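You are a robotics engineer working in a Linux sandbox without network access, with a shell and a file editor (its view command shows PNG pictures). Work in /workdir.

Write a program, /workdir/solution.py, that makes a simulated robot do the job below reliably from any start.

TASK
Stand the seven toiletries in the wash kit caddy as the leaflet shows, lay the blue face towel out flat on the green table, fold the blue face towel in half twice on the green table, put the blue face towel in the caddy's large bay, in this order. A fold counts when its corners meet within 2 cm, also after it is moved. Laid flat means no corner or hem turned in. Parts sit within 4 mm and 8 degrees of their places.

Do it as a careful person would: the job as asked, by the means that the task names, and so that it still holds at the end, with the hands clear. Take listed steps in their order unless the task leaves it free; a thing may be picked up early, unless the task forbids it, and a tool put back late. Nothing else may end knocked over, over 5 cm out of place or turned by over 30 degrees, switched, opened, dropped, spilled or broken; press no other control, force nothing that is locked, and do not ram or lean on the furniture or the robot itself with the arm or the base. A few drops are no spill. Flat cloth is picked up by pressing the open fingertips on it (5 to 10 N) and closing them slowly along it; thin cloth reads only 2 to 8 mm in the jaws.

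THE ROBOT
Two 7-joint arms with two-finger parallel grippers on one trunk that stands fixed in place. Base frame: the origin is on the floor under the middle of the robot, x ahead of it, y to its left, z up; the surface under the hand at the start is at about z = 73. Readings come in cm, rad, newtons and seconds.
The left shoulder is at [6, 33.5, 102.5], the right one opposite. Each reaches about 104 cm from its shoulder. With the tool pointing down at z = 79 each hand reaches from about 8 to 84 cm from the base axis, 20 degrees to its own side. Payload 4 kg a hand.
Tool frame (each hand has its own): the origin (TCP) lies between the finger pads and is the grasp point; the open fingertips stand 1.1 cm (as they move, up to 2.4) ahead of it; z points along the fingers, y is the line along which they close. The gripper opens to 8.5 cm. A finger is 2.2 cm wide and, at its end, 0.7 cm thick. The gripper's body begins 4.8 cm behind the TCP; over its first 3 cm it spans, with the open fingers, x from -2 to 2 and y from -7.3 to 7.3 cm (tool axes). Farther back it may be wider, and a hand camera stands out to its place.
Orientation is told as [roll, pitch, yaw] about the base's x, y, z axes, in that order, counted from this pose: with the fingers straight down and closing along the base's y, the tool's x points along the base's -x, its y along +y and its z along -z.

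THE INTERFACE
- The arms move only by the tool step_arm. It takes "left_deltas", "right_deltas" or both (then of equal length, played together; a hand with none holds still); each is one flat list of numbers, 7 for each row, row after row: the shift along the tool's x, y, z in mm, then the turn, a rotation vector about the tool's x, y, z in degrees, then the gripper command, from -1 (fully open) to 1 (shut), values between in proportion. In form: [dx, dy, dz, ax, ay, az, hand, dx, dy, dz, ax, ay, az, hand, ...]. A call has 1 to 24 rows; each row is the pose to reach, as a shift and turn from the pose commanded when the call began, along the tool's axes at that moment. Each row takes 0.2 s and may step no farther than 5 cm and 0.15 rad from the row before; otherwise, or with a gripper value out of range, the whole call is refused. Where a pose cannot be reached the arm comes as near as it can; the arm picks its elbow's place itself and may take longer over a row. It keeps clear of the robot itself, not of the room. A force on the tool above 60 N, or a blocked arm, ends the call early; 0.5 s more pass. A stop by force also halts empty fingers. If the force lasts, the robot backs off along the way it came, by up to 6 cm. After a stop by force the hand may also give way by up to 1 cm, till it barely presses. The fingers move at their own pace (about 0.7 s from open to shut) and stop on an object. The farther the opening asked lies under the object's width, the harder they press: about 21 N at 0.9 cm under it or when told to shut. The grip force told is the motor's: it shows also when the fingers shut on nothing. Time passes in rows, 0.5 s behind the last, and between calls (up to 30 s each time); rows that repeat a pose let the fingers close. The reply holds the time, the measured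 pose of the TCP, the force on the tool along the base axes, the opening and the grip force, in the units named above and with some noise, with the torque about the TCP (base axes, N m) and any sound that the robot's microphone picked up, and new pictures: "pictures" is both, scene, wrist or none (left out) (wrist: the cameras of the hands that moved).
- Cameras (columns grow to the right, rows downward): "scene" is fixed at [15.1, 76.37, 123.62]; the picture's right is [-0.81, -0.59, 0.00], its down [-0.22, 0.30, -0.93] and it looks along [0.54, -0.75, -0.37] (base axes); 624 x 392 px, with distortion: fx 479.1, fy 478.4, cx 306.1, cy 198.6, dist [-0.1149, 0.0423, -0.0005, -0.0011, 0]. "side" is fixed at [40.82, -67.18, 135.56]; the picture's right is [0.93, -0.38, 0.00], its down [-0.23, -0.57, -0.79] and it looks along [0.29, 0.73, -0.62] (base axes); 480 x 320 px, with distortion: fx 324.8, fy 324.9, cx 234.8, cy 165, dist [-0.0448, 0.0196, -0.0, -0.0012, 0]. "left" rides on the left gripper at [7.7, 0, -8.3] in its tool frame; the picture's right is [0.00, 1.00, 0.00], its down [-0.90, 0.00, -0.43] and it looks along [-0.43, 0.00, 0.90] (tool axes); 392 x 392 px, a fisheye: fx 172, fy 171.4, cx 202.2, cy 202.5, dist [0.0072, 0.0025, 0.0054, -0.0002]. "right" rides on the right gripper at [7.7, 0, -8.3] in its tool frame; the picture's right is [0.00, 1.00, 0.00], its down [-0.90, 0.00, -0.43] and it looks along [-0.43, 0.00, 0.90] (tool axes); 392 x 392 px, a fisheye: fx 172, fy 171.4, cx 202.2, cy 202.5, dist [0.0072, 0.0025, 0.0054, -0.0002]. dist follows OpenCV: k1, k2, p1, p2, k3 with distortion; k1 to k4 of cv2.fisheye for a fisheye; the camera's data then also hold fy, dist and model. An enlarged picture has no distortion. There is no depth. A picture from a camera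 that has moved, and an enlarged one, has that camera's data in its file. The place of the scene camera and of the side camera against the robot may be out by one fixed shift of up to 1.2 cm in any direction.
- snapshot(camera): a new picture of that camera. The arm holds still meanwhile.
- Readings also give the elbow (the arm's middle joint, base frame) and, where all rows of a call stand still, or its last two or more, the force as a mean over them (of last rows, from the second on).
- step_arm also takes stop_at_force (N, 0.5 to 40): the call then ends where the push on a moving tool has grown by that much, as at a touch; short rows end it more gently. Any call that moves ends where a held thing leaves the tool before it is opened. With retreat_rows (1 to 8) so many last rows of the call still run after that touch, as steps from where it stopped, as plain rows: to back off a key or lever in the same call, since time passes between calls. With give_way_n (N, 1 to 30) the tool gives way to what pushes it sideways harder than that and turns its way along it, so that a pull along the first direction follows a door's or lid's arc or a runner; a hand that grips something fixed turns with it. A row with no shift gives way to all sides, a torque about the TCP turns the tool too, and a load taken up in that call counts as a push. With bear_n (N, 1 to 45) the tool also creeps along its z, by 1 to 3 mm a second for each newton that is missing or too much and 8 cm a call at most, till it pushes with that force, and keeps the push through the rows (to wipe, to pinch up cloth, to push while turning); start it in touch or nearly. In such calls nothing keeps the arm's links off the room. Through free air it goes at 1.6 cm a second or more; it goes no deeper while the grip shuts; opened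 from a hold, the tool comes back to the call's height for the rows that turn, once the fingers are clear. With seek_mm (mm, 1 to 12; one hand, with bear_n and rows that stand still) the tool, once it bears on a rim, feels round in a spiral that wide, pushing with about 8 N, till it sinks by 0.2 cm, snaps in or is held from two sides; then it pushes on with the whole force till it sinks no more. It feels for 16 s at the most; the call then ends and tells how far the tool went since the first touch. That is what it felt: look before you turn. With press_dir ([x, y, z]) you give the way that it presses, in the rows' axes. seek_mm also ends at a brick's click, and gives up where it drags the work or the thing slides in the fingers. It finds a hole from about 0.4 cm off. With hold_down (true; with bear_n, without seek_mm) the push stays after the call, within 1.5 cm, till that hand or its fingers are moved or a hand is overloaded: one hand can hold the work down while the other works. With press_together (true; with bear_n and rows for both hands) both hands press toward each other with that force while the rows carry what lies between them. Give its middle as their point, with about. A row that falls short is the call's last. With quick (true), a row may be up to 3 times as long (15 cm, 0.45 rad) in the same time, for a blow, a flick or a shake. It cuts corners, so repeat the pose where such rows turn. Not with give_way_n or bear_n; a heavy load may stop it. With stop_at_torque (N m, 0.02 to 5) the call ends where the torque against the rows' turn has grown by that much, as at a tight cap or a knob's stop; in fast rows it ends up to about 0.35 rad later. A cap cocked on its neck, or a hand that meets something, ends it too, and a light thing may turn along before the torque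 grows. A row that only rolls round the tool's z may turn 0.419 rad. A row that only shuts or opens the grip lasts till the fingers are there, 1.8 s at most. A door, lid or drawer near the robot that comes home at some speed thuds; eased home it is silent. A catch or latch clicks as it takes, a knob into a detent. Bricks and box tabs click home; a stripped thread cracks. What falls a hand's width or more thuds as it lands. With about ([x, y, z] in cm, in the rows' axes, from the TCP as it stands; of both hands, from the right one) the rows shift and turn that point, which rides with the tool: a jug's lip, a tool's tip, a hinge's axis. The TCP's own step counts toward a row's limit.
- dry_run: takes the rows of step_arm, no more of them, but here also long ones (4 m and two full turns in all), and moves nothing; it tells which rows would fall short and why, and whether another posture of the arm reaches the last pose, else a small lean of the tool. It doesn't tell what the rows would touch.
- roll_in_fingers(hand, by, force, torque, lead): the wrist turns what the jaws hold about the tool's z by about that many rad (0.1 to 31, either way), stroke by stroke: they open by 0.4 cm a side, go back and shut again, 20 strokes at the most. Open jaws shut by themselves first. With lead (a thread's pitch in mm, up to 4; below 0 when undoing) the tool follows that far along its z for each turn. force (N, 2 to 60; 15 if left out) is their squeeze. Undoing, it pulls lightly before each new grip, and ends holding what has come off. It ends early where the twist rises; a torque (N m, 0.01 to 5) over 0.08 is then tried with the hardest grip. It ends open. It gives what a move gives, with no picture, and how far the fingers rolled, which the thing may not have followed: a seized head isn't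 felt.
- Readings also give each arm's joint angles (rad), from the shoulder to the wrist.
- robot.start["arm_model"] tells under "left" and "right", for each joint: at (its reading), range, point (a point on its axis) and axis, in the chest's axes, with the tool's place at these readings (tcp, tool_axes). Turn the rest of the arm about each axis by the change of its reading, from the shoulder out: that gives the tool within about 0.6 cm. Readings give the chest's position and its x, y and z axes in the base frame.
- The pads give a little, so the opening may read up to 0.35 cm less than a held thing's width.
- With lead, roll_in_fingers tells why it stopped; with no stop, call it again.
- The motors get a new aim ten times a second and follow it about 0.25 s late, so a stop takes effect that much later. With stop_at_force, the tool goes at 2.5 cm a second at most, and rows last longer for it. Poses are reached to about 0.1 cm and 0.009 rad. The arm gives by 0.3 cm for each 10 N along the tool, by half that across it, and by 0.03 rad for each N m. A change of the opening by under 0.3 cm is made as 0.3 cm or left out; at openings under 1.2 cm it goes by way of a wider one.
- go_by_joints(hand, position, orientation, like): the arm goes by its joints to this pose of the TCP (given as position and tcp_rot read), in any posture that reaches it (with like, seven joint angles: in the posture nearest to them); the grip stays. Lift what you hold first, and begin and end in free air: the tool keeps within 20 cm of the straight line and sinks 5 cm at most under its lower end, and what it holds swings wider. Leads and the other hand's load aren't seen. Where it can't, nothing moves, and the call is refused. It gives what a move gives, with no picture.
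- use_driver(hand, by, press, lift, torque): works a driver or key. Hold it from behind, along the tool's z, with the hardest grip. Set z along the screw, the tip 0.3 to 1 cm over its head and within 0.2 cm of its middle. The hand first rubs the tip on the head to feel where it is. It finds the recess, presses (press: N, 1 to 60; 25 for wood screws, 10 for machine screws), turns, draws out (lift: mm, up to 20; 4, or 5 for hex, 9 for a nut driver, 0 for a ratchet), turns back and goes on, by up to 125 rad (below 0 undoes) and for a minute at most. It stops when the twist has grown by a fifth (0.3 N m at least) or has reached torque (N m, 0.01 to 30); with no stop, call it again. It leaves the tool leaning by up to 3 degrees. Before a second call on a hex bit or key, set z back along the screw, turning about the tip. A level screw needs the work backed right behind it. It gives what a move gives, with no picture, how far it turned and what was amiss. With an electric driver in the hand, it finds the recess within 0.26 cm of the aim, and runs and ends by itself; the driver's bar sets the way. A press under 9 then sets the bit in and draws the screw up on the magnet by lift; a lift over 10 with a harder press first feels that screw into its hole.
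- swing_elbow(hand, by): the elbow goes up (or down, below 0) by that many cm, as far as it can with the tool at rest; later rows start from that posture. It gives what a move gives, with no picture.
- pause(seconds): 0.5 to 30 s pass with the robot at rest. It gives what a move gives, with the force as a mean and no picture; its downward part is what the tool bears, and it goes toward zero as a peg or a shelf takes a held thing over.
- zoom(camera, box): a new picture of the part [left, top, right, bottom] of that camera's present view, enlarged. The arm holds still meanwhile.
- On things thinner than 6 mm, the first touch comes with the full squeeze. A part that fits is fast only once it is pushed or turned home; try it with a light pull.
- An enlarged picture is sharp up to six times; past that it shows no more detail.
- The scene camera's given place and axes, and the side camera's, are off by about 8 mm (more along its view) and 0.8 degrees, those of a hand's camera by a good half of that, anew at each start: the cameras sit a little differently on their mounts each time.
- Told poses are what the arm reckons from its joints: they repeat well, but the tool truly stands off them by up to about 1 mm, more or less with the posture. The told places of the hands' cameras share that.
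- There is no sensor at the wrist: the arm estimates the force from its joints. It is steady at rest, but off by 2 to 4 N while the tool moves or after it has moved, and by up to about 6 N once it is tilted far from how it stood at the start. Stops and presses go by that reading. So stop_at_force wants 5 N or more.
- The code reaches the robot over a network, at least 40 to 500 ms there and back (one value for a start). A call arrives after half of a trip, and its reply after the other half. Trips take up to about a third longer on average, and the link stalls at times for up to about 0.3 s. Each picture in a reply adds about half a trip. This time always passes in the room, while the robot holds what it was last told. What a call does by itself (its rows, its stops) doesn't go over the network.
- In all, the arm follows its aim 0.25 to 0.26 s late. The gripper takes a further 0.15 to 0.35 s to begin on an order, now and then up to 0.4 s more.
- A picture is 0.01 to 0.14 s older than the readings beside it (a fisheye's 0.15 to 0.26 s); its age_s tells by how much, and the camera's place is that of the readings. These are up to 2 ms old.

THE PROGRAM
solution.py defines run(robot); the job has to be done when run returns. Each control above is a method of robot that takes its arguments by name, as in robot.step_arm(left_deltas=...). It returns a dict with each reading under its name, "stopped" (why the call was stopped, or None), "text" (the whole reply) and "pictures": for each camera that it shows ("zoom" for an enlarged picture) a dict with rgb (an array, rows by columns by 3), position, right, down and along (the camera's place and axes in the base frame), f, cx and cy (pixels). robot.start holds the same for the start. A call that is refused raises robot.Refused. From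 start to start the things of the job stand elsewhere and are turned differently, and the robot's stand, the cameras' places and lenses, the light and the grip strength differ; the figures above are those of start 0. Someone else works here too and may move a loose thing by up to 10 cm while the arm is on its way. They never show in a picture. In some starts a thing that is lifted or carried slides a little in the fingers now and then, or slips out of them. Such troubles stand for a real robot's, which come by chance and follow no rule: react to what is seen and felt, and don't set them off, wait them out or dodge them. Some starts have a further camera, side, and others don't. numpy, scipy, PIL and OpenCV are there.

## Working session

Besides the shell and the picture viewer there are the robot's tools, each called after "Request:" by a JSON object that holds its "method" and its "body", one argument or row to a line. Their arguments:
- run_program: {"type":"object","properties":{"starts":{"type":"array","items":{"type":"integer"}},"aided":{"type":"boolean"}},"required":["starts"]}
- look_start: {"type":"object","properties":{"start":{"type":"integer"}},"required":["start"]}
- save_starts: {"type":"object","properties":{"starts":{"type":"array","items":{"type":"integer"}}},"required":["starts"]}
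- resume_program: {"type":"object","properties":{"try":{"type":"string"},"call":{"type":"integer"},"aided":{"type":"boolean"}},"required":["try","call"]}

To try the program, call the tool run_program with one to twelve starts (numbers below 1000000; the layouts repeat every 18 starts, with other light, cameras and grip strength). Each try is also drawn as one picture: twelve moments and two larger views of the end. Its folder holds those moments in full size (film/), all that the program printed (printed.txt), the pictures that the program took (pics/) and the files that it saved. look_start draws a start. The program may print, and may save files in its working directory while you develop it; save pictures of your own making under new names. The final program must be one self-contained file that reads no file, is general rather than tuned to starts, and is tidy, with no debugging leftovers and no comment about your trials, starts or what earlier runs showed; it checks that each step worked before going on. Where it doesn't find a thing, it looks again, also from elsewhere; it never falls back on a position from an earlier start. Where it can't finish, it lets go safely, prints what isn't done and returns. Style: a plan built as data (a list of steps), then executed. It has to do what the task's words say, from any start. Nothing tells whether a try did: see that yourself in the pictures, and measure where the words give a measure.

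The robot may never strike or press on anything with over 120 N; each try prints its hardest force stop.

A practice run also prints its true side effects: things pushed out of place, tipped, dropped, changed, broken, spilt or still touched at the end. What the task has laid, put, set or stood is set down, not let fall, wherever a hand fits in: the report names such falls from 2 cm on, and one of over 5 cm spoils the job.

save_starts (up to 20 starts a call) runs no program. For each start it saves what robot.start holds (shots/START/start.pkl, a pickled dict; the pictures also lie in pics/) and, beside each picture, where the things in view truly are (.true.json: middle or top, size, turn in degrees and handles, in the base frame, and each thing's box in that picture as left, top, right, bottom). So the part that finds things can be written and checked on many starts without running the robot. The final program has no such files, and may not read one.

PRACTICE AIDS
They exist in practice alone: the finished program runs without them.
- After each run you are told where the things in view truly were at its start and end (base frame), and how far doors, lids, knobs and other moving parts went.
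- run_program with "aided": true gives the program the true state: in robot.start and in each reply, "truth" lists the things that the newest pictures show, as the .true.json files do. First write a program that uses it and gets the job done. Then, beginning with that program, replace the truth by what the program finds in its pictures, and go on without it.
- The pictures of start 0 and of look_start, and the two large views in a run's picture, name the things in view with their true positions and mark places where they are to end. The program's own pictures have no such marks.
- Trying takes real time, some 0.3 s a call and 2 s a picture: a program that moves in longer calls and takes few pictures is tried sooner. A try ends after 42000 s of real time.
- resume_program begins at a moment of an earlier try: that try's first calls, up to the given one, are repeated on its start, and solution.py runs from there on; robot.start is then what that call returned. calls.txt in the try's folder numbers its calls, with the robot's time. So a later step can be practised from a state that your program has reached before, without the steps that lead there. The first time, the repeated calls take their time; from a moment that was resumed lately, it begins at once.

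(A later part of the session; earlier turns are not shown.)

Request:
{"method": "run_program", "body": {
  "starts": [198,199,200,201,202,203,204,205,206,207,208,209],
  "aided": true
}}

```text
start 198: the program ran to its end; ended at 673 s after 436 calls; force stops 0; side effects: none; picture: runs/013_start198/film.png
truly, at the start (base frame, cm): wash kit caddy middle [68.3, -17.0, 74.2], turned -90.0 degrees; shampoo bottle middle [42.0, -16.0, 77.4], turned -10.0 degrees; cologne bottle middle [73.1, -32.0, 77.4], turned 170.0 degrees; mouthwash bottle middle [41.9, -29.4, 76.9], turned -152.0 degrees; lotion bottle middle [61.0, -31.9, 77.0], turned 88.0 degrees; soap box middle [48.8, -13.9, 76.6], turned -121.0 degrees; toothpaste box middle [50.9, -31.6, 78.2], turned -32.0 degrees; talc box middle [51.5, 11.9, 76.8], turned 148.0 degrees; blue face towel middle [67.7, 12.7, 74.7], its own corners [[66.6, 15.3, 73.3], [58.6, 10.3, 76.1], [74.8, 0.6, 73.3], [75.7, 25.5, 73.6]], 44% lying open; green table top [74.7, 32.0, 73.0], turned -90.0 degrees; caddy's large bay top [73.1, -17.0, 73.4], turned -90.0 degrees; orange plug middle [49.6, -42.2, 73.5], turned 0.0 degrees; green plug middle [45.2, -42.1, 73.6], turned 0.0 degrees; red plug middle [54.2, -42.2, 73.5], turned 0.0 degrees; price block middle [46.2, 30.0, 75.0], turned -90.0 degrees; blue plug middle [58.7, -53.6, 73.6], turned 0.0 degrees
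truly, at the end (base frame, cm): wash kit caddy middle [68.3, -17.0, 74.2], turned -90.0 degrees; shampoo bottle middle [61.5, -10.5, 77.8], turned 29.0 degrees; cologne bottle middle [75.1, -11.8, 74.8], turned -147.0 degrees; mouthwash bottle middle [61.4, -19.4, 77.3], turned -180.0 degrees; lotion bottle middle [61.5, -23.8, 77.4], turned 90.0 degrees; soap box middle [56.1, -11.5, 77.0], turned -90.0 degrees; toothpaste box middle [56.3, -17.7, 78.6], turned -89.0 degrees; talc box middle [56.2, -23.0, 77.2], turned -90.0 degrees; blue face towel middle [73.1, -18.0, 75.2], its own corners [[81.2, -23.9, 74.4], [80.5, -24.2, 73.7], [79.9, -22.8, 73.7], [81.0, -22.9, 75.8]], 25% lying open; green table top [74.7, 32.0, 73.0], turned -90.0 degrees; caddy's large bay top [73.1, -17.0, 73.4], turned -90.0 degrees; wash kit leaflet middle [94.3, -13.4, 86.3], turned -92.0 degrees; red plug middle [54.2, -42.2, 73.5], turned 0.0 degrees; orange plug middle [49.6, -42.2, 73.5], turned 0.0 degrees; price block middle [46.2, 30.0, 75.0], turned -90.0 degrees; green plug middle [45.2, -42.1, 73.6], turned 0.0 degrees
6 ['the cologne bottle slipped out of the fi', 'the cologne bottle was not found']

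start 199: the program ran to its end; ended at 670 s after 419 calls; force stops 0; side effects: none; picture: runs/013_start199/film.png
truly, at the start (base frame, cm): wash kit caddy middle [58.5, -25.0, 74.2], turned -88.0 degrees; shampoo bottle middle [43.1, -8.9, 77.4], turned 22.0 degrees; cologne bottle middle [40.9, -37.6, 77.4], turned -179.0 degrees; mouthwash bottle middle [32.7, -29.9, 76.9], turned 74.0 degrees; lotion bottle middle [62.6, -39.0, 77.0], turned -101.0 degrees; soap box middle [36.2, -21.7, 76.6], turned 105.0 degrees; toothpaste box middle [39.1, -33.3, 78.2], turned 0.0 degrees; talc box middle [36.3, -10.1, 76.8], turned 173.0 degrees; blue face towel middle [56.9, 11.9, 74.8], its own corners [[56.1, 13.6, 73.3], [47.5, 7.4, 75.3], [64.4, 0.3, 73.3], [64.8, 24.4, 73.5]], 41% lying open; green table top [64.7, 27.0, 73.0], turned -90.0 degrees; caddy's large bay top [63.3, -24.8, 73.4], turned -88.0 degrees; red plug middle [44.2, -47.2, 73.5], turned 0.0 degrees; orange plug middle [39.6, -47.2, 73.5], turned 0.0 degrees; green plug middle [35.2, -47.1, 73.6], turned 0.0 degrees; blue plug middle [48.7, -58.5, 73.6], turned 0.0 degrees; price block middle [36.2, 25.0, 75.0], turned -90.0 degrees
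truly, at the end (base frame, cm): wash kit caddy middle [58.5, -24.9, 74.2], turned -88.0 degrees; shampoo bottle middle [51.5, -18.6, 77.8], turned 71.0 degrees; cologne bottle middle [51.5, -23.1, 77.8], turned 177.0 degrees; mouthwash bottle middle [51.7, -27.6, 77.3], turned 65.0 degrees; lotion bottle middle [51.9, -32.1, 77.4], turned -102.0 degrees; soap box middle [46.2, -19.8, 77.0], turned 92.0 degrees; toothpaste box middle [46.5, -26.0, 78.6], turned 92.0 degrees; talc box middle [46.5, -31.4, 77.2], turned -88.0 degrees; blue face towel middle [63.4, -25.7, 74.9], its own corners [[68.4, -33.9, 76.2], [68.4, -34.0, 75.7], [70.4, -32.2, 73.7], [66.6, -32.9, 76.6]], 26% lying open; green table top [64.7, 27.0, 73.0], turned -90.0 degrees; caddy's large bay top [63.3, -24.8, 73.4], turned -88.0 degrees; wash kit leaflet middle [84.6, -19.5, 86.3], turned -90.0 degrees; red plug middle [44.2, -47.2, 73.5], turned 0.0 degrees; yellow t-shirt middle [51.9, 48.0, 75.2], its own corners (two of the hem, then the upper outer ends) [[46.8, 45.7, 73.3], [52.3, 48.6, 73.2], [55.1, 41.8, 73.1], [47.5, 59.5, 73.1]], the middle of its top edge [56.4, 51.5, 73.2], 22% lying open; orange plug middle [39.6, -47.2, 73.5], turned 0.0 degrees; green plug middle [35.2, -47.1, 73.6], turned 0.0 degrees
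7 ['the lotion bottle slipped out of the fin']

start 200: the program ran to its end; ended at 665 s after 387 calls; force stops 0; side effects: none; picture: runs/013_start200/film.png
truly, at the start (base frame, cm): wash kit caddy middle [57.4, -16.0, 74.2], turned -89.0 degrees; shampoo bottle middle [40.8, -1.1, 77.4], turned 1.0 degrees; cologne bottle middle [39.0, -16.7, 77.4], turned 36.0 degrees; mouthwash bottle middle [64.3, -30.3, 76.9], turned -156.0 degrees; lotion bottle middle [37.6, -29.9, 77.0], turned -138.0 degrees; soap box middle [37.1, -9.7, 76.6], turned -42.0 degrees; toothpaste box middle [41.5, 5.9, 78.2], turned -48.0 degrees; talc box middle [37.5, -23.3, 76.8], turned 70.0 degrees; blue face towel middle [53.6, 15.2, 74.7], its own corners [[52.5, 16.9, 73.3], [43.3, 11.5, 75.1], [60.1, 2.4, 73.3], [63.2, 27.4, 73.5]], 44% lying open; green table top [64.7, 32.0, 73.0], turned -90.0 degrees; caddy's large bay top [62.2, -15.9, 73.4], turned -89.0 degrees; red plug middle [44.2, -42.2, 73.5], turned 0.0 degrees; orange plug middle [39.6, -42.2, 73.5], turned 0.0 degrees; price block middle [36.2, 30.0, 75.0], turned -90.0 degrees; green plug middle [35.2, -42.1, 73.6], turned 0.0 degrees; blue plug middle [48.7, -53.5, 73.6], turned 0.0 degrees
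truly, at the end (base frame, cm): wash kit caddy middle [57.4, -16.0, 74.2], turned -89.0 degrees; shampoo bottle middle [50.5, -9.4, 77.8], turned 5.0 degrees; cologne bottle middle [50.5, -14.0, 77.8], turned 23.0 degrees; mouthwash bottle middle [50.5, -18.5, 77.3], turned -153.0 degrees; lotion bottle middle [50.7, -22.8, 77.4], turned -135.0 degrees; soap box middle [45.2, -10.6, 77.0], turned 91.0 degrees; toothpaste box middle [45.3, -16.8, 78.6], turned -89.0 degrees; talc box middle [45.4, -22.2, 77.2], turned 91.0 degrees; blue face towel middle [63.3, -16.4, 74.8], its own corners [[69.8, -22.9, 74.9], [68.8, -24.7, 74.0], [69.8, -23.7, 73.7], [69.6, -22.1, 76.0]], 26% lying open; green table top [64.7, 32.0, 73.0], turned -90.0 degrees; caddy's large bay top [62.2, -15.9, 73.4], turned -89.0 degrees; wash kit leaflet middle [84.8, -13.8, 86.3], turned -89.0 degrees; yellow t-shirt middle [51.9, 53.0, 75.2], its own corners (two of the hem, then the upper outer ends) [[46.8, 50.7, 73.3], [52.3, 53.6, 73.2], [55.1, 46.8, 73.1], [47.5, 64.5, 73.1]], the middle of its top edge [56.4, 56.5, 73.2], 22% lying open; red plug middle [44.2, -42.2, 73.5], turned 0.0 degrees; price block middle [36.2, 30.0, 75.0], turned -90.0 degrees; orange plug middle [39.6, -42.2, 73.5], turned 0.0 degrees
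7 []

start 201: the program ran to its end; ended at 573 s after 383 calls; force stops 0; side effects: none; picture: runs/013_start201/film.png
truly, at the start (base frame, cm): wash kit caddy middle [58.5, -29.1, 74.2], turned -93.0 degrees; shampoo bottle middle [68.4, -43.4, 77.4], turned -44.0 degrees; cologne bottle middle [44.8, -13.1, 77.4], turned 26.0 degrees; mouthwash bottle middle [38.1, -22.8, 76.9], turned -10.0 degrees; lotion bottle middle [32.4, -44.2, 77.0], turned -16.0 degrees; soap box middle [33.1, -13.0, 76.6], turned 93.0 degrees; toothpaste box middle [34.6, -36.3, 78.2], turned -118.0 degrees; talc box middle [40.7, 2.2, 76.8], turned -25.0 degrees; blue face towel middle [59.9, 7.0, 74.7], its own corners [[58.9, 8.7, 73.3], [49.3, 3.5, 74.7], [66.5, -6.6, 73.3], [70.2, 18.6, 73.5]], 46% lying open; green table top [64.7, 22.0, 73.0], turned -90.0 degrees; caddy's large bay top [63.2, -29.4, 73.4], turned -93.0 degrees; red plug middle [44.2, -52.2, 73.5], turned 0.0 degrees; orange plug middle [39.6, -52.2, 73.5], turned 0.0 degrees; green plug middle [35.2, -52.1, 73.6], turned 0.0 degrees; price block middle [36.2, 20.0, 75.0], turned -90.0 degrees; blue plug middle [48.7, -63.5, 73.6], turned 0.0 degrees
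truly, at the end (base frame, cm): wash kit caddy middle [58.5, -29.1, 74.2], turned -93.0 degrees; shampoo bottle middle [52.1, -22.1, 77.8], turned -45.0 degrees; cologne bottle middle [51.7, -26.5, 77.8], turned 25.0 degrees; mouthwash bottle middle [51.4, -31.1, 77.3], turned -11.0 degrees; lotion bottle middle [51.2, -35.4, 77.4], turned -17.0 degrees; soap box middle [46.7, -22.8, 77.0], turned 86.0 degrees; toothpaste box middle [46.3, -29.1, 78.6], turned -93.0 degrees; talc box middle [46.0, -34.3, 77.2], turned 86.0 degrees; blue face towel middle [64.1, -30.2, 74.8], its own corners [[68.3, -38.8, 74.8], [69.0, -38.9, 73.8], [69.7, -37.9, 73.7], [68.9, -37.4, 75.9]], 26% lying open; green table top [64.7, 22.0, 73.0], turned -90.0 degrees; caddy's large bay top [63.2, -29.4, 73.4], turned -93.0 degrees; red plug middle [44.2, -52.2, 73.5], turned 0.0 degrees; yellow t-shirt middle [51.9, 43.0, 75.2], its own corners (two of the hem, then the upper outer ends) [[46.8, 40.7, 73.3], [52.3, 43.6, 73.2], [55.1, 36.8, 73.1], [47.5, 54.5, 73.1]], the middle of its top edge [56.4, 46.5, 73.2], 22% lying open; wash kit leaflet middle [86.8, -20.3, 86.3], turned -94.0 degrees; orange plug middle [39.6, -52.2, 73.5], turned 0.0 degrees; green plug middle [35.2, -52.1, 73.6], turned 0.0 degrees
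7 []

start 202: the program ran to its end; ended at 617 s after 413 calls; force stops 0; side effects: none; picture: runs/013_start202/film.png
truly, at the start (base frame, cm): wash kit caddy middle [63.4, -25.8, 74.2], turned -93.0 degrees; shampoo bottle middle [44.3, -26.0, 77.4], turned 79.0 degrees; cologne bottle middle [38.0, -29.1, 77.4], turned -10.0 degrees; mouthwash bottle middle [73.7, -42.8, 76.9], turned 171.0 degrees; lotion bottle middle [50.5, -39.9, 77.0], turned -23.0 degrees; soap box middle [41.3, -14.3, 76.6], turned -92.0 degrees; toothpaste box middle [41.9, -38.9, 78.2], turned -3.0 degrees; talc box middle [46.0, 1.6, 76.8], turned -122.0 degrees; blue face towel middle [59.4, 6.2, 74.7], its own corners [[58.2, 8.5, 73.3], [49.3, 1.5, 76.8], [62.3, -6.4, 73.3], [70.0, 17.3, 73.5]], 43% lying open; green table top [69.7, 22.0, 73.0], turned -90.0 degrees; caddy's large bay top [68.2, -26.1, 73.4], turned -93.0 degrees; price block middle [41.2, 20.0, 75.0], turned -90.0 degrees; orange plug middle [44.6, -52.2, 73.5], turned 0.0 degrees; red plug middle [49.2, -52.2, 73.5], turned 0.0 degrees; green plug middle [40.2, -52.1, 73.6], turned 0.0 degrees
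truly, at the end (base frame, cm): wash kit caddy middle [63.5, -25.8, 74.2], turned -93.0 degrees; shampoo bottle middle [56.9, -18.8, 77.8], turned 100.0 degrees; cologne bottle middle [56.7, -23.4, 77.8], turned -12.0 degrees; mouthwash bottle middle [56.5, -27.9, 77.3], turned 170.0 degrees; lotion bottle middle [56.2, -32.2, 77.4], turned -62.0 degrees; soap box middle [51.6, -19.5, 77.0], turned -93.0 degrees; toothpaste box middle [51.4, -25.8, 78.6], turned 87.0 degrees; talc box middle [51.0, -31.1, 77.2], turned -93.0 degrees; blue face towel middle [69.3, -27.2, 74.8], its own corners [[74.7, -34.8, 74.9], [74.4, -35.7, 74.0], [74.9, -34.7, 73.7], [75.1, -33.5, 75.6]], 25% lying open; green table top [69.7, 22.0, 73.0], turned -90.0 degrees; caddy's large bay top [68.2, -26.1, 73.4], turned -93.0 degrees; wash kit leaflet middle [91.6, -19.9, 86.3], turned -90.0 degrees; red plug middle [49.2, -52.2, 73.5], turned 0.0 degrees; yellow t-shirt middle [56.9, 43.0, 75.2], its own corners (two of the hem, then the upper outer ends) [[51.9, 40.6, 73.3], [57.3, 43.6, 73.2], [60.1, 36.8, 73.1], [52.5, 54.5, 73.1]], the middle of its top edge [61.4, 46.5, 73.2], 22% lying open; orange plug middle [44.6, -52.2, 73.5], turned 0.0 degrees; green plug middle [40.2, -52.1, 73.6], turned 0.0 degrees
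7 []

start 203: the program ran to its end; ended at 812 s after 463 calls; force stops 0; side effects: none; picture: runs/013_start203/film.png
truly, at the start (base frame, cm): wash kit caddy middle [58.3, -27.0, 74.2], turned -90.0 degrees; shampoo bottle middle [36.6, -33.6, 77.4], turned -1.0 degrees; cologne bottle middle [44.3, -41.9, 77.4], turned 39.0 degrees; mouthwash bottle middle [67.0, -42.8, 76.9], turned 49.0 degrees; lotion bottle middle [37.2, -41.5, 77.0], turned -69.0 degrees; soap box middle [35.0, -5.3, 76.6], turned 148.0 degrees; toothpaste box middle [36.0, -16.1, 78.2], turned -170.0 degrees; talc box middle [50.7, -42.9, 76.8], turned 161.0 degrees; blue face towel middle [52.0, 4.5, 74.8], its own corners [[51.5, 6.2, 73.3], [43.2, 0.3, 75.7], [60.4, -6.6, 73.3], [57.8, 18.4, 73.5]], 43% lying open; green table top [64.7, 22.0, 73.0], turned -90.0 degrees; caddy's large bay top [63.1, -27.0, 73.4], turned -90.0 degrees; price block middle [36.2, 20.0, 75.0], turned -90.0 degrees; red plug middle [44.2, -52.2, 73.5], turned 0.0 degrees; orange plug middle [39.6, -52.2, 73.5], turned 0.0 degrees; green plug middle [35.2, -52.1, 73.6], turned 0.0 degrees; blue plug middle [48.7, -63.6, 73.6], turned 0.0 degrees
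truly, at the end (base frame, cm): wash kit caddy middle [58.3, -27.0, 74.2], turned -90.0 degrees; shampoo bottle middle [51.4, -20.4, 77.8], turned -6.0 degrees; cologne bottle middle [51.5, -24.9, 77.8], turned -4.0 degrees; mouthwash bottle middle [51.4, -29.4, 77.3], turned 50.0 degrees; lotion bottle middle [51.4, -33.7, 77.4], turned -66.0 degrees; soap box middle [46.2, -21.5, 77.0], turned -90.0 degrees; toothpaste box middle [35.5, -17.7, 74.2], turned -142.0 degrees; talc box middle [46.1, -33.0, 77.2], turned -90.0 degrees; blue face towel middle [63.4, -27.8, 74.8], its own corners [[69.4, -35.0, 75.0], [68.4, -36.3, 74.9], [70.0, -34.9, 73.7], [69.2, -34.6, 75.9]], 27% lying open; green table top [64.7, 22.0, 73.0], turned -90.0 degrees; caddy's large bay top [63.1, -27.0, 73.4], turned -90.0 degrees; wash kit leaflet middle [84.8, -23.7, 86.3], turned -89.0 degrees; yellow t-shirt middle [51.9, 43.0, 75.2], its own corners (two of the hem, then the upper outer ends) [[46.9, 40.7, 73.3], [52.3, 43.6, 73.2], [55.1, 36.8, 73.1], [47.5, 54.5, 73.1]], the middle of its top edge [56.4, 46.5, 73.2], 22% lying open; red plug middle [44.2, -52.2, 73.5], turned 0.0 degrees; orange plug middle [39.6, -52.2, 73.5], turned 0.0 degrees; green plug middle [35.2, -52.1, 73.6], turned 0.0 degrees
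6 ['the toothpaste box slipped out of the fi', 'the toothpaste box has moved']

start 204: the program ran to its end; ended at 609 s after 391 calls; force stops 0; side effects: none; picture: runs/013_start204/film.png
truly, at the start (base frame, cm): wash kit caddy middle [63.3, -32.0, 74.2], turned -90.0 degrees; shampoo bottle middle [44.3, -32.8, 77.4], turned -42.0 degrees; cologne bottle middle [39.4, -41.2, 77.4], turned 7.0 degrees; mouthwash bottle middle [71.7, -45.8, 76.9], turned 12.0 degrees; lotion bottle middle [45.2, -43.7, 77.0], turned -156.0 degrees; soap box middle [45.2, -11.3, 76.6], turned 144.0 degrees; toothpaste box middle [43.0, -17.0, 78.2], turned -163.0 degrees; talc box middle [43.0, -21.8, 76.8], turned 161.0 degrees; blue face towel middle [61.6, 0.7, 74.6], its own corners [[60.7, 2.2, 73.3], [52.3, -3.7, 75.3], [69.8, -10.9, 73.3], [69.3, 14.8, 73.5]], 45% lying open; green table top [69.7, 17.0, 73.0], turned -90.0 degrees; caddy's large bay top [68.1, -32.0, 73.4], turned -90.0 degrees; price block middle [41.2, 15.0, 75.0], turned -90.0 degrees; red plug middle [49.2, -57.2, 73.5], turned 0.0 degrees; orange plug middle [44.6, -57.2, 73.5], turned 0.0 degrees; green plug middle [40.2, -57.1, 73.6], turned 0.0 degrees; yellow t-shirt middle [56.9, 38.0, 75.2], its own corners (two of the hem, then the upper outer ends) [[51.8, 35.7, 73.3], [57.3, 38.6, 73.2], [60.1, 31.8, 73.1], [52.5, 49.5, 73.1]], the middle of its top edge [61.4, 41.5, 73.2], 22% lying open
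truly, at the end (base frame, cm): wash kit caddy middle [63.3, -32.0, 74.2], turned -90.0 degrees; shampoo bottle middle [56.4, -25.3, 77.8], turned -40.0 degrees; cologne bottle middle [56.4, -29.9, 77.8], turned -21.0 degrees; mouthwash bottle middle [56.4, -34.4, 77.3], turned 14.0 degrees; lotion bottle middle [56.3, -38.9, 77.4], turned -154.0 degrees; soap box middle [51.2, -26.4, 77.0], turned -90.0 degrees; toothpaste box middle [51.1, -32.5, 78.6], turned -90.0 degrees; talc box middle [51.1, -38.1, 77.2], turned -90.0 degrees; blue face towel middle [68.5, -33.2, 74.8], its own corners [[74.5, -40.1, 74.9], [74.5, -41.2, 74.0], [75.6, -40.1, 73.7], [74.5, -39.1, 75.8]], 26% lying open; green table top [69.7, 17.0, 73.0], turned -90.0 degrees; caddy's large bay top [68.1, -32.0, 73.4], turned -90.0 degrees; wash kit leaflet middle [89.5, -28.8, 86.3], turned -92.0 degrees; red plug middle [49.2, -57.2, 73.5], turned 0.0 degrees; orange plug middle [44.6, -57.2, 73.5], turned 0.0 degrees; red dish middle [42.9, 72.0, 73.7], turned -90.0 degrees; yellow t-shirt middle [56.9, 38.0, 75.2], its own corners (two of the hem, then the upper outer ends) [[51.8, 35.7, 73.3], [57.3, 38.6, 73.2], [60.1, 31.8, 73.1], [52.5, 49.5, 73.1]], the middle of its top edge [61.4, 41.5, 73.2], 22% lying open
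7 []

start 205: the program ran to its end; ended at 420 s after 250 calls; force stops 0; side effects: none; picture: runs/013_start205/film.png
truly, at the start (base frame, cm): wash kit caddy middle [53.3, -22.0, 74.2], turned -90.0 degrees; shampoo bottle middle [49.2, -36.3, 77.4], turned -49.0 degrees; cologne bottle middle [32.7, -12.3, 77.4], turned 33.0 degrees; mouthwash bottle middle [27.9, -31.3, 76.9], turned 169.0 degrees; lotion bottle middle [35.5, -37.4, 77.0], turned -63.0 degrees; soap box middle [34.1, -29.9, 76.6], turned -82.0 degrees; toothpaste box middle [33.5, -18.9, 78.2], turned 113.0 degrees; talc box middle [33.1, 7.1, 76.8], turned 122.0 degrees; blue face towel middle [45.9, 9.2, 74.7], its own corners [[44.8, 10.5, 73.4], [36.7, 3.6, 75.1], [54.8, -1.8, 73.3], [52.9, 23.4, 73.5]], 44% lying open; green table top [59.7, 27.0, 73.0], turned -90.0 degrees; caddy's large bay top [58.1, -22.0, 73.4], turned -90.0 degrees; price block middle [31.2, 25.0, 75.0], turned -90.0 degrees; wash kit leaflet middle [80.5, -19.0, 86.3], turned -89.0 degrees; red plug middle [39.2, -47.2, 73.5], turned 0.0 degrees; orange plug middle [34.6, -47.2, 73.5], turned 0.0 degrees; green plug middle [30.2, -47.1, 73.6], turned 0.0 degrees
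truly, at the end (base frame, cm): wash kit caddy middle [53.3, -22.0, 74.2], turned -90.0 degrees; shampoo bottle middle [46.4, -15.4, 77.8], turned -47.0 degrees; cologne bottle middle [46.5, -19.9, 77.8], turned 50.0 degrees; mouthwash bottle middle [46.4, -24.4, 77.3], turned -122.0 degrees; lotion bottle middle [46.4, -28.8, 77.4], turned -61.0 degrees; soap box middle [41.3, -16.4, 77.0], turned 90.0 degrees; toothpaste box middle [33.5, -18.9, 78.2], turned 113.0 degrees; talc box middle [41.0, -26.9, 79.2], turned 91.0 degrees; blue face towel middle [45.9, 9.2, 74.7], its own corners [[44.8, 10.5, 73.4], [36.7, 3.6, 75.1], [54.8, -1.8, 73.3], [52.9, 23.4, 73.5]], 44% lying open; green table top [59.7, 27.0, 73.0], turned -90.0 degrees; caddy's large bay top [58.1, -22.0, 73.4], turned -90.0 degrees; red plug middle [39.2, -47.2, 73.5], turned 0.0 degrees; orange plug middle [34.6, -47.2, 73.5], turned 0.0 degrees; green plug middle [30.2, -47.1, 73.6], turned 0.0 degrees; yellow t-shirt middle [46.9, 48.0, 75.2], its own corners (two of the hem, then the upper outer ends) [[41.9, 45.7, 73.3], [47.3, 48.6, 73.2], [50.1, 41.8, 73.1], [42.5, 59.5, 73.1]], the middle of its top edge [51.4, 51.5, 73.2], 22% lying open; blue plug middle [43.7, -58.6, 73.6], turned 0.0 degrees
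X

start 206: the program ran to its end; ended at 707 s after 421 calls; force stops 0; side effects: none; picture: runs/013_start206/film.png
truly, at the start (base frame, cm): wash kit caddy middle [59.0, -26.5, 74.2], turned -93.0 degrees; shampoo bottle middle [33.8, -31.2, 77.4], turned -143.0 degrees; cologne bottle middle [43.6, -41.6, 77.4], turned -38.0 degrees; mouthwash bottle middle [39.4, -19.7, 76.9], turned 1.0 degrees; lotion bottle middle [50.6, -42.6, 77.0], turned 1.0 degrees; soap box middle [38.1, -9.8, 76.6], turned 73.0 degrees; toothpaste box middle [33.8, -24.3, 78.2], turned -179.0 degrees; talc box middle [40.1, -35.9, 76.8], turned 21.0 degrees; blue face towel middle [50.4, 1.6, 74.7], its own corners [[49.8, 4.4, 73.4], [40.3, -5.2, 75.8], [52.6, -10.2, 73.3], [60.4, 12.4, 73.3]], 41% lying open; green table top [64.7, 22.0, 73.0], turned -90.0 degrees; caddy's large bay top [63.8, -26.7, 73.4], turned -93.0 degrees; price block middle [36.2, 20.0, 75.0], turned -90.0 degrees; red plug middle [44.2, -52.2, 73.5], turned 0.0 degrees; orange plug middle [39.6, -52.2, 73.5], turned 0.0 degrees; green plug middle [35.2, -52.1, 73.6], turned 0.0 degrees; yellow t-shirt middle [51.9, 43.0, 75.2], its own corners (two of the hem, then the upper outer ends) [[46.9, 40.7, 73.3], [52.3, 43.6, 73.2], [55.1, 36.8, 73.1], [47.5, 54.5, 73.1]], the middle of its top edge [56.4, 46.5, 73.2], 22% lying open
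truly, at the end (base frame, cm): wash kit caddy middle [59.0, -26.5, 74.2], turned -93.0 degrees; shampoo bottle middle [52.4, -19.5, 77.8], turned -145.0 degrees; cologne bottle middle [52.2, -24.1, 77.8], turned -77.0 degrees; mouthwash bottle middle [51.9, -28.6, 77.3], turned 0.0 degrees; lotion bottle middle [51.8, -32.9, 77.4], turned -1.0 degrees; soap box middle [47.2, -20.4, 77.0], turned 87.0 degrees; toothpaste box middle [47.0, -26.3, 78.6], turned -93.0 degrees; talc box middle [46.6, -31.9, 77.2], turned 87.0 degrees; blue face towel middle [64.2, -28.2, 74.6], its own corners [[69.7, -35.6, 74.9], [70.6, -36.2, 74.1], [71.4, -35.0, 73.7], [69.6, -34.3, 75.5]], 28% lying open; green table top [64.7, 22.0, 73.0], turned -90.0 degrees; caddy's large bay top [63.8, -26.7, 73.4], turned -93.0 degrees; wash kit leaflet middle [86.2, -20.6, 86.3], turned -90.0 degrees; yellow t-shirt middle [51.9, 43.0, 75.2], its own corners (two of the hem, then the upper outer ends) [[46.9, 40.7, 73.3], [52.3, 43.6, 73.2], [55.1, 36.8, 73.1], [47.5, 54.5, 73.1]], the middle of its top edge [56.4, 46.5, 73.2], 22% lying open; red plug middle [44.2, -52.2, 73.5], turned 0.0 degrees; orange plug middle [39.6, -52.2, 73.5], turned 0.0 degrees; green plug middle [35.2, -52.1, 73.6], turned 0.0 degrees
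7 []

start 207: the program ran to its end; ended at 645 s after 383 calls; force stops 0; side effects: none; picture: runs/013_start207/film.png
truly, at the start (base frame, cm): wash kit caddy middle [59.0, -15.4, 74.2], turned -87.0 degrees; shampoo bottle middle [37.7, -7.4, 77.4], turned 155.0 degrees; cologne bottle middle [42.7, -34.1, 77.4], turned 90.0 degrees; mouthwash bottle middle [72.5, -31.2, 76.9], turned -121.0 degrees; lotion bottle middle [30.2, -11.2, 77.0], turned -123.0 degrees; soap box middle [37.9, 8.8, 76.6], turned -172.0 degrees; toothpaste box middle [38.2, -15.6, 78.2], turned -158.0 degrees; talc box middle [36.6, -25.3, 76.8], turned 96.0 degrees; blue face towel middle [57.4, 18.4, 74.9], its own corners [[56.3, 20.0, 73.3], [48.0, 13.5, 74.6], [66.3, 7.0, 73.3], [65.1, 30.9, 73.4]], 40% lying open; green table top [64.7, 32.0, 73.0], turned -90.0 degrees; caddy's large bay top [63.8, -15.2, 73.4], turned -87.0 degrees; price block middle [36.2, 30.0, 75.0], turned -90.0 degrees; red plug middle [44.2, -42.2, 73.5], turned 0.0 degrees; orange plug middle [39.6, -42.2, 73.5], turned 0.0 degrees; green plug middle [35.2, -42.1, 73.6], turned 0.0 degrees; wash kit leaflet middle [87.1, -6.6, 86.3], turned -89.0 degrees
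truly, at the end (base frame, cm): wash kit caddy middle [59.0, -15.4, 74.2], turned -87.0 degrees; shampoo bottle middle [51.8, -9.2, 77.8], turned 168.0 degrees; cologne bottle middle [52.0, -13.7, 77.8], turned 87.0 degrees; mouthwash bottle middle [52.1, -18.2, 77.3], turned -123.0 degrees; lotion bottle middle [52.5, -22.7, 77.4], turned -126.0 degrees; soap box middle [46.5, -10.6, 77.0], turned -86.0 degrees; toothpaste box middle [46.9, -16.6, 78.6], turned -87.0 degrees; talc box middle [47.2, -22.0, 77.2], turned 93.0 degrees; blue face towel middle [64.3, -15.5, 74.8], its own corners [[70.4, -22.7, 74.8], [71.3, -22.9, 74.2], [71.5, -22.3, 73.7], [68.6, -21.6, 76.3]], 26% lying open; green table top [64.7, 32.0, 73.0], turned -90.0 degrees; caddy's large bay top [63.8, -15.2, 73.4], turned -87.0 degrees; yellow t-shirt middle [51.9, 53.0, 75.2], its own corners (two of the hem, then the upper outer ends) [[46.9, 50.7, 73.3], [52.3, 53.6, 73.2], [55.1, 46.8, 73.1], [47.5, 64.5, 73.1]], the middle of its top edge [56.4, 56.5, 73.2], 22% lying open; wash kit leaflet middle [87.1, -6.6, 86.3], turned -89.0 degrees; price block middle [36.2, 30.0, 75.0], turned -90.0 degrees; red plug middle [44.2, -42.2, 73.5], turned 0.0 degrees; orange plug middle [39.6, -42.2, 73.5], turned 0.0 degrees
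7 []

start 208: the program ran to its end; ended at 708 s after 402 calls; force stops 0; side effects: none; picture: runs/013_start208/film.png
truly, at the start (base frame, cm): wash kit caddy middle [53.5, -16.2, 74.2], turned -91.0 degrees; shampoo bottle middle [55.6, -30.0, 77.4], turned 26.0 degrees; cologne bottle middle [40.2, -31.0, 77.4], turned 104.0 degrees; mouthwash bottle middle [32.1, -28.6, 76.9], turned -29.0 degrees; lotion bottle middle [61.9, -32.8, 77.0], turned -137.0 degrees; soap box middle [33.7, -3.9, 76.6], turned -170.0 degrees; toothpaste box middle [34.2, -14.1, 78.2], turned 72.0 degrees; talc box middle [49.3, -31.2, 76.8], turned -128.0 degrees; blue face towel middle [46.7, 16.0, 74.8], its own corners [[46.6, 18.9, 73.3], [35.7, 9.8, 75.3], [48.3, 3.9, 73.3], [57.1, 25.3, 73.3]], 41% lying open; green table top [59.7, 32.0, 73.0], turned -90.0 degrees; caddy's large bay top [58.3, -16.3, 73.4], turned -91.0 degrees; price block middle [31.2, 30.0, 75.0], turned -90.0 degrees; red plug middle [39.2, -42.2, 73.5], turned 0.0 degrees; orange plug middle [34.6, -42.2, 73.5], turned 0.0 degrees; green plug middle [30.2, -42.1, 73.6], turned 0.0 degrees
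truly, at the end (base frame, cm): wash kit caddy middle [53.5, -16.2, 74.2], turned -90.0 degrees; shampoo bottle middle [46.6, -9.6, 77.8], turned -61.0 degrees; cologne bottle middle [46.6, -14.0, 77.8], turned 61.0 degrees; mouthwash bottle middle [46.6, -18.5, 77.3], turned -27.0 degrees; lotion bottle middle [46.6, -23.0, 77.4], turned -136.0 degrees; soap box middle [41.4, -10.5, 77.0], turned -91.0 degrees; toothpaste box middle [41.5, -16.6, 78.6], turned 89.0 degrees; talc box middle [41.4, -22.1, 77.2], turned -91.0 degrees; blue face towel middle [58.9, -16.5, 74.9], its own corners [[63.7, -24.2, 74.9], [64.3, -25.3, 74.0], [64.0, -24.4, 73.7], [63.0, -23.3, 75.7]], 25% lying open; green table top [59.7, 32.0, 73.0], turned -90.0 degrees; caddy's large bay top [58.3, -16.3, 73.4], turned -90.0 degrees; yellow t-shirt middle [46.9, 53.0, 75.2], its own corners (two of the hem, then the upper outer ends) [[41.9, 50.7, 73.3], [47.3, 53.6, 73.2], [50.1, 46.8, 73.1], [42.5, 64.5, 73.1]], the middle of its top edge [51.4, 56.5, 73.2], 22% lying open; wash kit leaflet middle [80.1, -13.9, 86.3], turned -88.0 degrees; red plug middle [39.2, -42.2, 73.5], turned 0.0 degrees; price block middle [31.2, 30.0, 75.0], turned -90.0 degrees; orange plug middle [34.6, -42.2, 73.5], turned 0.0 degrees
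7 []

start 209: the program ran to its end; ended at 809 s after 537 calls; force stops 0; side effects: none; picture: runs/013_start209/film.png
truly, at the start (base frame, cm): wash kit caddy middle [61.2, -27.8, 74.2], turned -91.0 degrees; shampoo bottle middle [41.6, -20.9, 77.4], turned -126.0 degrees; cologne bottle middle [43.1, -37.7, 77.4], turned 136.0 degrees; mouthwash bottle middle [46.6, -43.7, 76.9], turned 43.0 degrees; lotion bottle middle [64.1, -43.2, 77.0], turned -110.0 degrees; soap box middle [47.3, -13.2, 76.6], turned 159.0 degrees; toothpaste box middle [40.8, 7.6, 78.2], turned -100.0 degrees; talc box middle [40.9, -5.8, 76.8], turned 71.0 degrees; blue face towel middle [63.6, 0.5, 74.8], its own corners [[62.7, 2.5, 73.3], [53.7, -3.5, 75.1], [70.8, -11.8, 73.3], [72.8, 12.2, 73.3]], 41% lying open; green table top [69.7, 22.0, 73.0], turned -90.0 degrees; caddy's large bay top [66.0, -27.9, 73.4], turned -91.0 degrees; price block middle [41.2, 20.0, 75.0], turned -90.0 degrees; yellow t-shirt middle [56.9, 43.0, 75.2], its own corners (two of the hem, then the upper outer ends) [[51.9, 40.6, 73.3], [57.3, 43.6, 73.2], [60.1, 36.8, 73.1], [52.5, 54.5, 73.1]], the middle of its top edge [61.4, 46.5, 73.2], 22% lying open; red plug middle [49.2, -52.2, 73.5], turned 0.0 degrees; orange plug middle [44.6, -52.2, 73.5], turned 0.0 degrees; green plug middle [40.2, -52.1, 73.6], turned 0.0 degrees
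truly, at the end (base frame, cm): wash kit caddy middle [61.2, -27.8, 74.2], turned -91.0 degrees; shampoo bottle middle [54.5, -21.0, 77.8], turned -126.0 degrees; cologne bottle middle [54.4, -25.5, 77.8], turned 136.0 degrees; mouthwash bottle middle [46.6, -43.7, 76.9], turned 43.0 degrees; lotion bottle middle [64.1, -43.2, 77.0], turned -110.0 degrees; soap box middle [49.2, -21.9, 77.0], turned -91.0 degrees; toothpaste box middle [49.1, -28.0, 78.6], turned -92.0 degrees; talc box middle [48.9, -33.5, 77.2], turned 89.0 degrees; blue face towel middle [63.2, 3.2, 73.6], its own corners [[54.0, 14.6, 73.6], [50.1, -11.2, 73.4], [78.4, -8.7, 73.3], [74.4, 17.3, 73.3]], 86% lying open; green table top [69.7, 22.0, 73.0], turned -90.0 degrees; caddy's large bay top [66.0, -27.9, 73.4], turned -91.0 degrees; price block middle [41.2, 20.0, 75.0], turned -90.0 degrees; yellow t-shirt middle [56.9, 43.0, 75.2], its own corners (two of the hem, then the upper outer ends) [[51.9, 40.6, 73.3], [57.3, 43.6, 73.2], [60.1, 36.8, 73.1], [52.5, 54.5, 73.1]], the middle of its top edge [61.4, 46.5, 73.2], 22% lying open; wash kit leaflet middle [91.7, -22.1, 86.3], turned -91.0 degrees; red plug middle [49.2, -52.2, 73.5], turned 0.0 degrees; orange plug middle [44.6, -52.2, 73.5], turned 0.0 degrees
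5 ['the cologne bottle has moved', 'the mouthwash bottle was not found', 'the mouthwash bottle was not found', 'the lotion bottle has moved', 'the lotion bottle has moved', 'the soap box slipped out of the fingers', 'lay_out:a hand did not reach its place', 'lay_out:something is in the way of the']
```

```bash
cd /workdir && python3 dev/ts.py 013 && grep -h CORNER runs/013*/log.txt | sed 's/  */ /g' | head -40
```

```text
== 198 L0 !!TROUBLE the cologne bottle slipped out of the fingers !!TROUBLE the cologne bottle was not found 
  ends32 e0.2 g0.72/0.61 open0.98 top74.0 c2[82.6,4.8] c3[-3.2,27.5,0.2] c1[-27.9,-4.1] r-0.8..-0.2 g0.61/0.67 sweep1=0 F1 L[0.2,-0.7,1.1] R[0.3,-1.3,1.0] c3[-3.7,27.7]
  r-0.3..0.9 g0.72 F2 c2[83.1,4.3] 0[0.6,-0.6,1.4] 1[0.3,-1.2,0.6] 3[0.0,0.8,2.3] max2.0/2.6
  r-0.5..0.6 back3=6.5 w3=7.0 g1.41 sweep3=0 BAY c2[79.9,-22.8] 0[1.3,-1.1,0.7] 1[0.6,-1.4,0.0] 3[1.1,-0.1,2.1] max1.7/2.5
  pos 6.8,-5.7 
== 199 L1 !!TROUBLE the lotion bottle slipped out of the fingers 
  ends32 e0.2 g0.69/0.6 open0.99 top74.0 c2[63.2,-10.2] c3[1.0,28.4,0.0] c1[-27.2,0.8] r-0.9..0.4 g0.6/0.6 sweep1=0 F1 L[1.1,-1.3,1.2] R[-1.5,-1.4,0.3] c3[-0.1,28.2]
  r-0.7..0.5 g0.76 F2 c2[63.9,-9.9] 0[-2.0,-1.0,1.6] 1[-1.6,-1.4,0.3] 3[-3.7,-0.1,2.2] max3.7/4.3
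  r-1.2..0.6 back3=6.5 w3=6.0 g1.44 sweep3=0 BAY c2[70.4,-32.2] 0[-2.0,-1.7,2.5] 1[-2.0,-1.8,2.0] 3[-3.8,-0.7,2.9] max3.9/4.8
  pos 6.8,-7.7 
== 200 L2 
  ends32 e0.1 g0.52/0.64 open1.0 top73.9 c2[68.9,-1.6] c3[2.0,27.8,0.0] c1[-28.1,1.6] r-0.8..0.2 g0.64/0.6 sweep1=0 F1 L[0.8,-1.4,1.1] R[-1.2,-1.4,0.2] c3[1.7,28.1]
  r-0.7..1.2 g0.72 F2 c2[68.9,-1.4] 0[-0.2,-0.2,1.5] 1[-1.2,-1.4,0.2] 3[-0.9,0.4,2.4] max1.8/2.9
  r-0.5..0.2 back3=4.5 w3=7.0 g1.4 sweep3=2.5 BAY c2[69.8,-23.7] 0[0.0,0.8,1.2] 1[-1.0,-1.0,0.3] 3[-0.2,1.6,2.3] max2.7/3.4
  pos 7.5,-8.0 
== 201 L3 
  ends32 e0.3 g1.12/0.53 open1.0 top74.0 c2[69.6,-15.4] c3[3.0,27.9,0.0] c1[-28.1,3.1] r-0.8..0.4 g0.84/0.65 sweep1=2.0 F1 L[0.4,-0.8,0.9] R[-0.6,-1.1,1.2] c3[2.5,28.0]
  r-0.4..0.6 g1.0 F2 c2[69.6,-16.3] 0[-1.1,-0.5,1.5] 1[-0.5,-0.9,0.7] 3[-1.1,0.6,2.3] max1.6/2.6
  r-0.6..0.0 back3=4.5 w3=6.0 g1.51 sweep3=2.5 BAY c2[69.7,-37.9] 0[-1.4,-0.9,1.1] 1[-0.7,-1.0,0.1] 3[-0.8,0.5,2.2] max1.7/2.6
  pos 6.9,-8.2 
== 202 L4 
  ends32 e0.1 g0.81/0.44 open1.0 top74.2 c2[76.0,-7.9] c3[-2.1,28.2,0.9] c1[-27.9,-2.2] r-0.4..0.1 g0.75/0.6 sweep1=2.0 F1 L[0.4,-0.7,0.6] R[0.0,-1.1,1.3] c3[-2.3,28.0]
  r0.1..0.7 g0.68 F2 c2[76.5,-8.2] 0[0.0,-0.4,1.7] 1[-0.1,-1.1,0.7] 3[-0.2,0.6,2.1] max1.7/2.2
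  r-0.5..0.2 back3=4.5 w3=7.0 g1.33 sweep3=0 BAY c2[74.9,-34.7] 0[-0.2,-0.1,1.2] 1[-0.5,-1.0,0.3] 3[0.2,1.2,1.9] max2.3/2.8
  pos 7.2,-8.2 
== 203 L5 !!TROUBLE the toothpaste box slipped out of the fingers !!TROUBLE the toothpaste box has moved 
  ends32 e0.2 g0.79/0.41 open0.92 top76.3 c2[70.6,-9.2] c3[-2.2,28.5,0.0] c1[-28.5,-0.2] r-5.8..0.2 !!NOT OK lay_out 
  ends01 e0.2 g0.65/0.31 open0.98 top73.8 c2[68.2,-11.6] c3[0.4,28.6,0.0] c1[-28.5,0.7] r-0.8..0.4 g0.55/0.29 sweep1=2.0 F1 L[0.4,-1.4,1.3] R[-0.7,-0.6,0.8] c3[-0.3,28.7]
  r-0.4..0.8 g0.79 F2 c2[68.6,-10.8] 0[-0.3,0.3,1.4] 1[-0.7,-0.7,0.6] 3[-0.8,0.9,2.3] max1.6/2.6
  r-1.0..0.5 back3=4.5 w3=6.0 g1.15 sweep3=0 BAY c2[70.0,-34.9] 0[-0.6,-0.1,1.3] 1[-1.6,-1.4,1.2] 3[-0.8,0.3,2.2] max2.1/2.4
  pos 6.9,-7.9 
== 204 L6 
  ends32 e0.2 g0.96/0.69 open1.0 top74.0 c2[74.1,-18.0] c3[2.9,27.8,0.0] c1[-28.1,2.6] r-0.7..0.2 g0.43/0.43 sweep1=0 F1 L[0.5,-0.8,1.5] R[-0.4,-0.8,1.2] c3[2.4,28.0]
  r-0.7..0.5 g0.89 F2 c2[74.4,-19.3] 0[-1.0,-0.7,1.4] 1[-0.5,-0.8,0.6] 3[-1.1,0.5,2.4] max1.4/2.7
  r-0.7..0.0 back3=6.5 w3=7.0 g1.35 sweep3=2.5 BAY c2[75.6,-40.1] 0[-1.1,0.0,1.2] 1[-1.1,-1.1,0.3] 3[-1.1,1.0,2.1] max2.1/2.8
  pos 7.6,-8.1 
== 205 L7 !!TROUBLE the talc box could not be carried !!Traceback (most recent call last): !!Traceback (most recent call last): 
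== 206 L8 
  ends32 e0.1 g0.72/0.56 open0.84 top76.6 c2[79.4,3.1] c3[-9.0,14.5,1.6] c1[-27.8,-5.3] open0.84 top76.6 c2[79.4,3.1] c3[-9.0,14.5,1.6] c1[-27.8,-5.3] r-7.6..-0.0 !!NOT OK lay_out 
  ends01 e0.2 g0.44/0.44 open1.0 top74.1 c2[69.2,-11.2] c3[0.6,28.4,0.8] c1[-28.5,0.5] r-0.2..0.5 g0.4/0.4 sweep1=0 F1 L[1.0,-0.9,0.5] R[-0.2,-1.0,1.2] c3[-0.4,28.3]
  r-0.2..0.6 g0.8 F2 c2[69.2,-11.5] 0[-1.0,-0.5,1.3] 1[-0.1,-1.0,0.8] 3[-1.3,0.5,2.0] max1.9/2.4
  r-0.4..0.2 back3=6.5 w3=7.0 g1.24 sweep3=0 BAY c2[71.4,-35.0] 0[-1.7,-0.6,1.2] 1[-0.8,-1.2,0.4] 3[-1.8,0.7,1.8] max2.1/2.6
  pos 8.1,-7.9 
== 207 L9 
  ends32 e0.1 g0.76/0.68 open0.98 top73.9 c2[69.8,0.0] c3[2.4,28.3,0.0] c1[-27.7,3.9] r-1.2..0.8 g0.64/0.44 sweep1=2.0 F1 L[0.9,-1.3,0.9] R[-0.6,-1.0,1.1] c3[0.9,28.5]
  r-0.5..0.7 g0.48 F2 c2[71.3,0.4] 0[-1.8,-0.8,1.2] 1[-0.5,-1.0,0.8] 3[-3.0,0.8,2.7] max3.1/4.1
  r-0.6..0.1 back3=6.5 w3=6.0 g1.48 sweep3=0 BAY c2[71.5,-22.3] 0[-1.1,-0.4,1.1] 1[-0.2,-0.6,0.5] 3[-2.9,0.7,2.6] max3.0/4.0
  pos 7.3,-7.5 
== 208 L10 
  ends32 e0.1 g0.51/0.61 span 19.36 open0.88 top76.9 c2[65.7,3.5] c3[-1.8,26.7,0.0] c1[-28.3,-1.3] r-4.8..-0.0 !!NOT OK lay_out 
  ends01 e0.2 g0.8/0.44 open1.0 top74.1 c2[62.1,-2.1] c3[1.6,28.4,0.3] c1[-28.1,1.5] r-0.8..0.3 g0.61/0.44 sweep1=2.0 F1 L[1.2,-1.2,0.8] R[-0.2,-1.1,1.2] c3[0.5,28.3]
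  r-0.5..0.6 g0.76 F2 c2[62.3,-2.3] 0[-0.9,-0.1,1.4] 1[-0.1,-1.1,0.9] 3[-1.7,1.1,2.0] max2.7/2.9
  r-0.4..0.2 back3=4.5 w3=7.0 g1.37 sweep3=2.5 BAY c2[64.0,-24.4] 0[-0.3,0.2,1.2] 1[0.3,-0.9,0.3] 3[-1.0,1.1,2.0] max2.4/2.9
  pos 5.7,-8.0 
== 209 L11 !!TROUBLE the cologne bottle has moved !!TROUBLE the mouthwash bottle was not found !!TROUBLE the mouthwash bottle was not found !!TROUBLE the lotion bottle has moved !!TROUBLE the lotion bottle has moved !!TROUBLE the soap box slipped out of the fingers 
  ends32 e0.2 g0.72/0.49 span 19.08 open0.86 top76.3 c2[78.4,-8.7] c3[-4.0,26.0,0.0] c1[-28.3,-2.5] r-7.2..0.2 !!NOT OK lay_out 
  ends32 e0.1 !!TROUBLE a hand did not reach its place open0.86 top76.3 c2[78.4,-8.7] c3[-4.0,26.0,0.0] c1[-28.3,-2.5] 
  ends32 e0.2 !!TROUBLE something is in the way of the fingers open0.86 top76.3 c2[78.4,-8.7] c3[-4.0,26.0,0.0] c1[-28.3,-2.5] 
CORNER 3 moved [-0.09 -0.01] err [-0.02 0.13] [5.18 1.23]
CORNER 2 moved [0.05 0.03] err [ 0.35 -0.19] [5.65 1.61]
CORNER 2 moved [-0.31 0.09] err [ 0.31 -1.77] [ 0.01 -0.57]
CORNER 3 moved [-0.02 -0.08] err [0.21 0.14] [5.71 0.74]
CORNER 2 moved [0.04 0.08] err [ 0.08 -0.07] [5.38 0.23]
CORNER 2 moved [-0.27 0.01] err [-1.51 -1.74] [-0.11 -0.44]
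CORNER 3 moved [-0.07 -0.03] err [0.1 0.05] [5.4 0.65]
CORNER 2 moved [-0.45 -0.23] err [-0.02 -0.16] [4.88 0.14]
CORNER 2 moved [-0.09 0.48] err [-1.26 -1.6 ] [-0.06 -0.3 ]
CORNER 3 moved [ 0.11 -0.03] err [ 0.19 -0.09] [5.99 0.11]
CORNER 2 moved [-0.21 -0.05] err [ 0.09 -0.13] [5.39 0.37]
CORNER 2 moved [-0.87 -0.53] err [-0.94 -1.73] [-0.34 -0.83]
CORNER 3 moved [-0.09 -0.25] err [ 0.39 -0.06] [5.69 1.04]
CORNER 2 moved [0.11 0.15] err [ 0.1 -0.15] [5.5 1.15]
CORNER 2 moved [-0.25 -0.21] err [-0.06 -1.79] [ 0.04 -0.69]
CORNER 3 moved [-0.44 0.04] err [0.2 0.09] [5.2 1.29]
CORNER 2 moved [-0.2 0.14] err [ 0.04 -0.15] [5.14 0.05]
CORNER 2 moved [-0.2 0.26] err [-0.75 -1.25] [-0.05 -0.65]
CORNER 3 moved [ 0.23 -0.15] err [ 0.2 -0.17] [ 5.7 -0.07]
CORNER 2 moved [-0.03 0.07] err [ 0.06 -0.18] [5.46 0.32]
CORNER 2 moved [-0.45 -0.83] err [-0.65 -1.77] [-0.15 -0.97]
CORNER 3 moved [-0.38 -0.26] err [ 0.46 -0.08] [5.16 0.62]
CORNER 2 moved [-0.38 -0.1 ] err [-0.02 -0.17] [4.98 0.33]
CORNER 2 moved [-0.5 -0.58] err [-0.42 -1.73] [-0.32 -0.73]
CORNER 3 moved [-0.01 -0.03] err [0.13 0.05] [5.73 0.55]
CORNER 2 moved [0.15 0.07] err [ 0.09 -0.28] [5.59 0.02]
CORNER 2 moved [-0.69 -0.41] err [-0.93 -1.7 ] [-0.33 -0.7 ]
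CORNER 3 moved [-0.43 0.1 ] err [0.25 0.14] [5.25 0.94]
CORNER 2 moved [-0.33 0.25] err [ 0.17 -0.07] [5.27 0.33]
CORNER 2 moved [-0.69 -0.59] err [-0.32 -1.77] [-0.12 -0.67]
```

```bash
cd /workdir && tail -12 runs/013_start205/log.txt | cut -c1-250; grep -n -B6 -A1 TROUBLE runs/013_start205/log.txt | sed -E 's/ q\[[^]]*\]//g; s/ +/ /g' | cut -c1-200 | head -50
```

```text
    view = job.view_from(eye, yaw, block([*xy, z + thing.height], [4.5, 4.5, 0.5]))
  File "solution.py", line 788, in view_from
    self.go(hand, self.body.camera_over(hand, place, yaw))
    ~~~~~~~^^^^^^^^^^^^^^^^^^^^^^^^^^^^^^^^^^^^^^^^^^^^^^^
  File "solution.py", line 777, in go
    self.body.move({hand: pose}, opening)
    ~~~~~~~~~~~~~~^^^^^^^^^^^^^^^^^^^^^^^
  File "solution.py", line 321, in move
    raise Trouble(stopped or "a hand did not reach its place")
<run_path>.Trouble: a hand did not reach its place

wall 606 sim 419.7 cpu 23
289-#239 399s step pick R[33.16 7.1 77.95][ 0 0 32] F[-1 -2 0] w4.74 g0
290-#240 401s step grip<pick R[33.17 7.11 77.95][ 0 0 32] F[ 0 -1 1] w3.71 g23
291-#242 402s zoom picture<__init__<pick
292-gripped [-0.03 0.02 4.96] True
293-carry 81.6 [ 37.22 -10.43]
294-#243 408s step carry<insert R[ 41.02 -26.77 86.34][-1 0 1] F[1 0 0] w3.71 g22
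295:TROUBLE the talc box could not be carried
296-#245 409s zoom 
```

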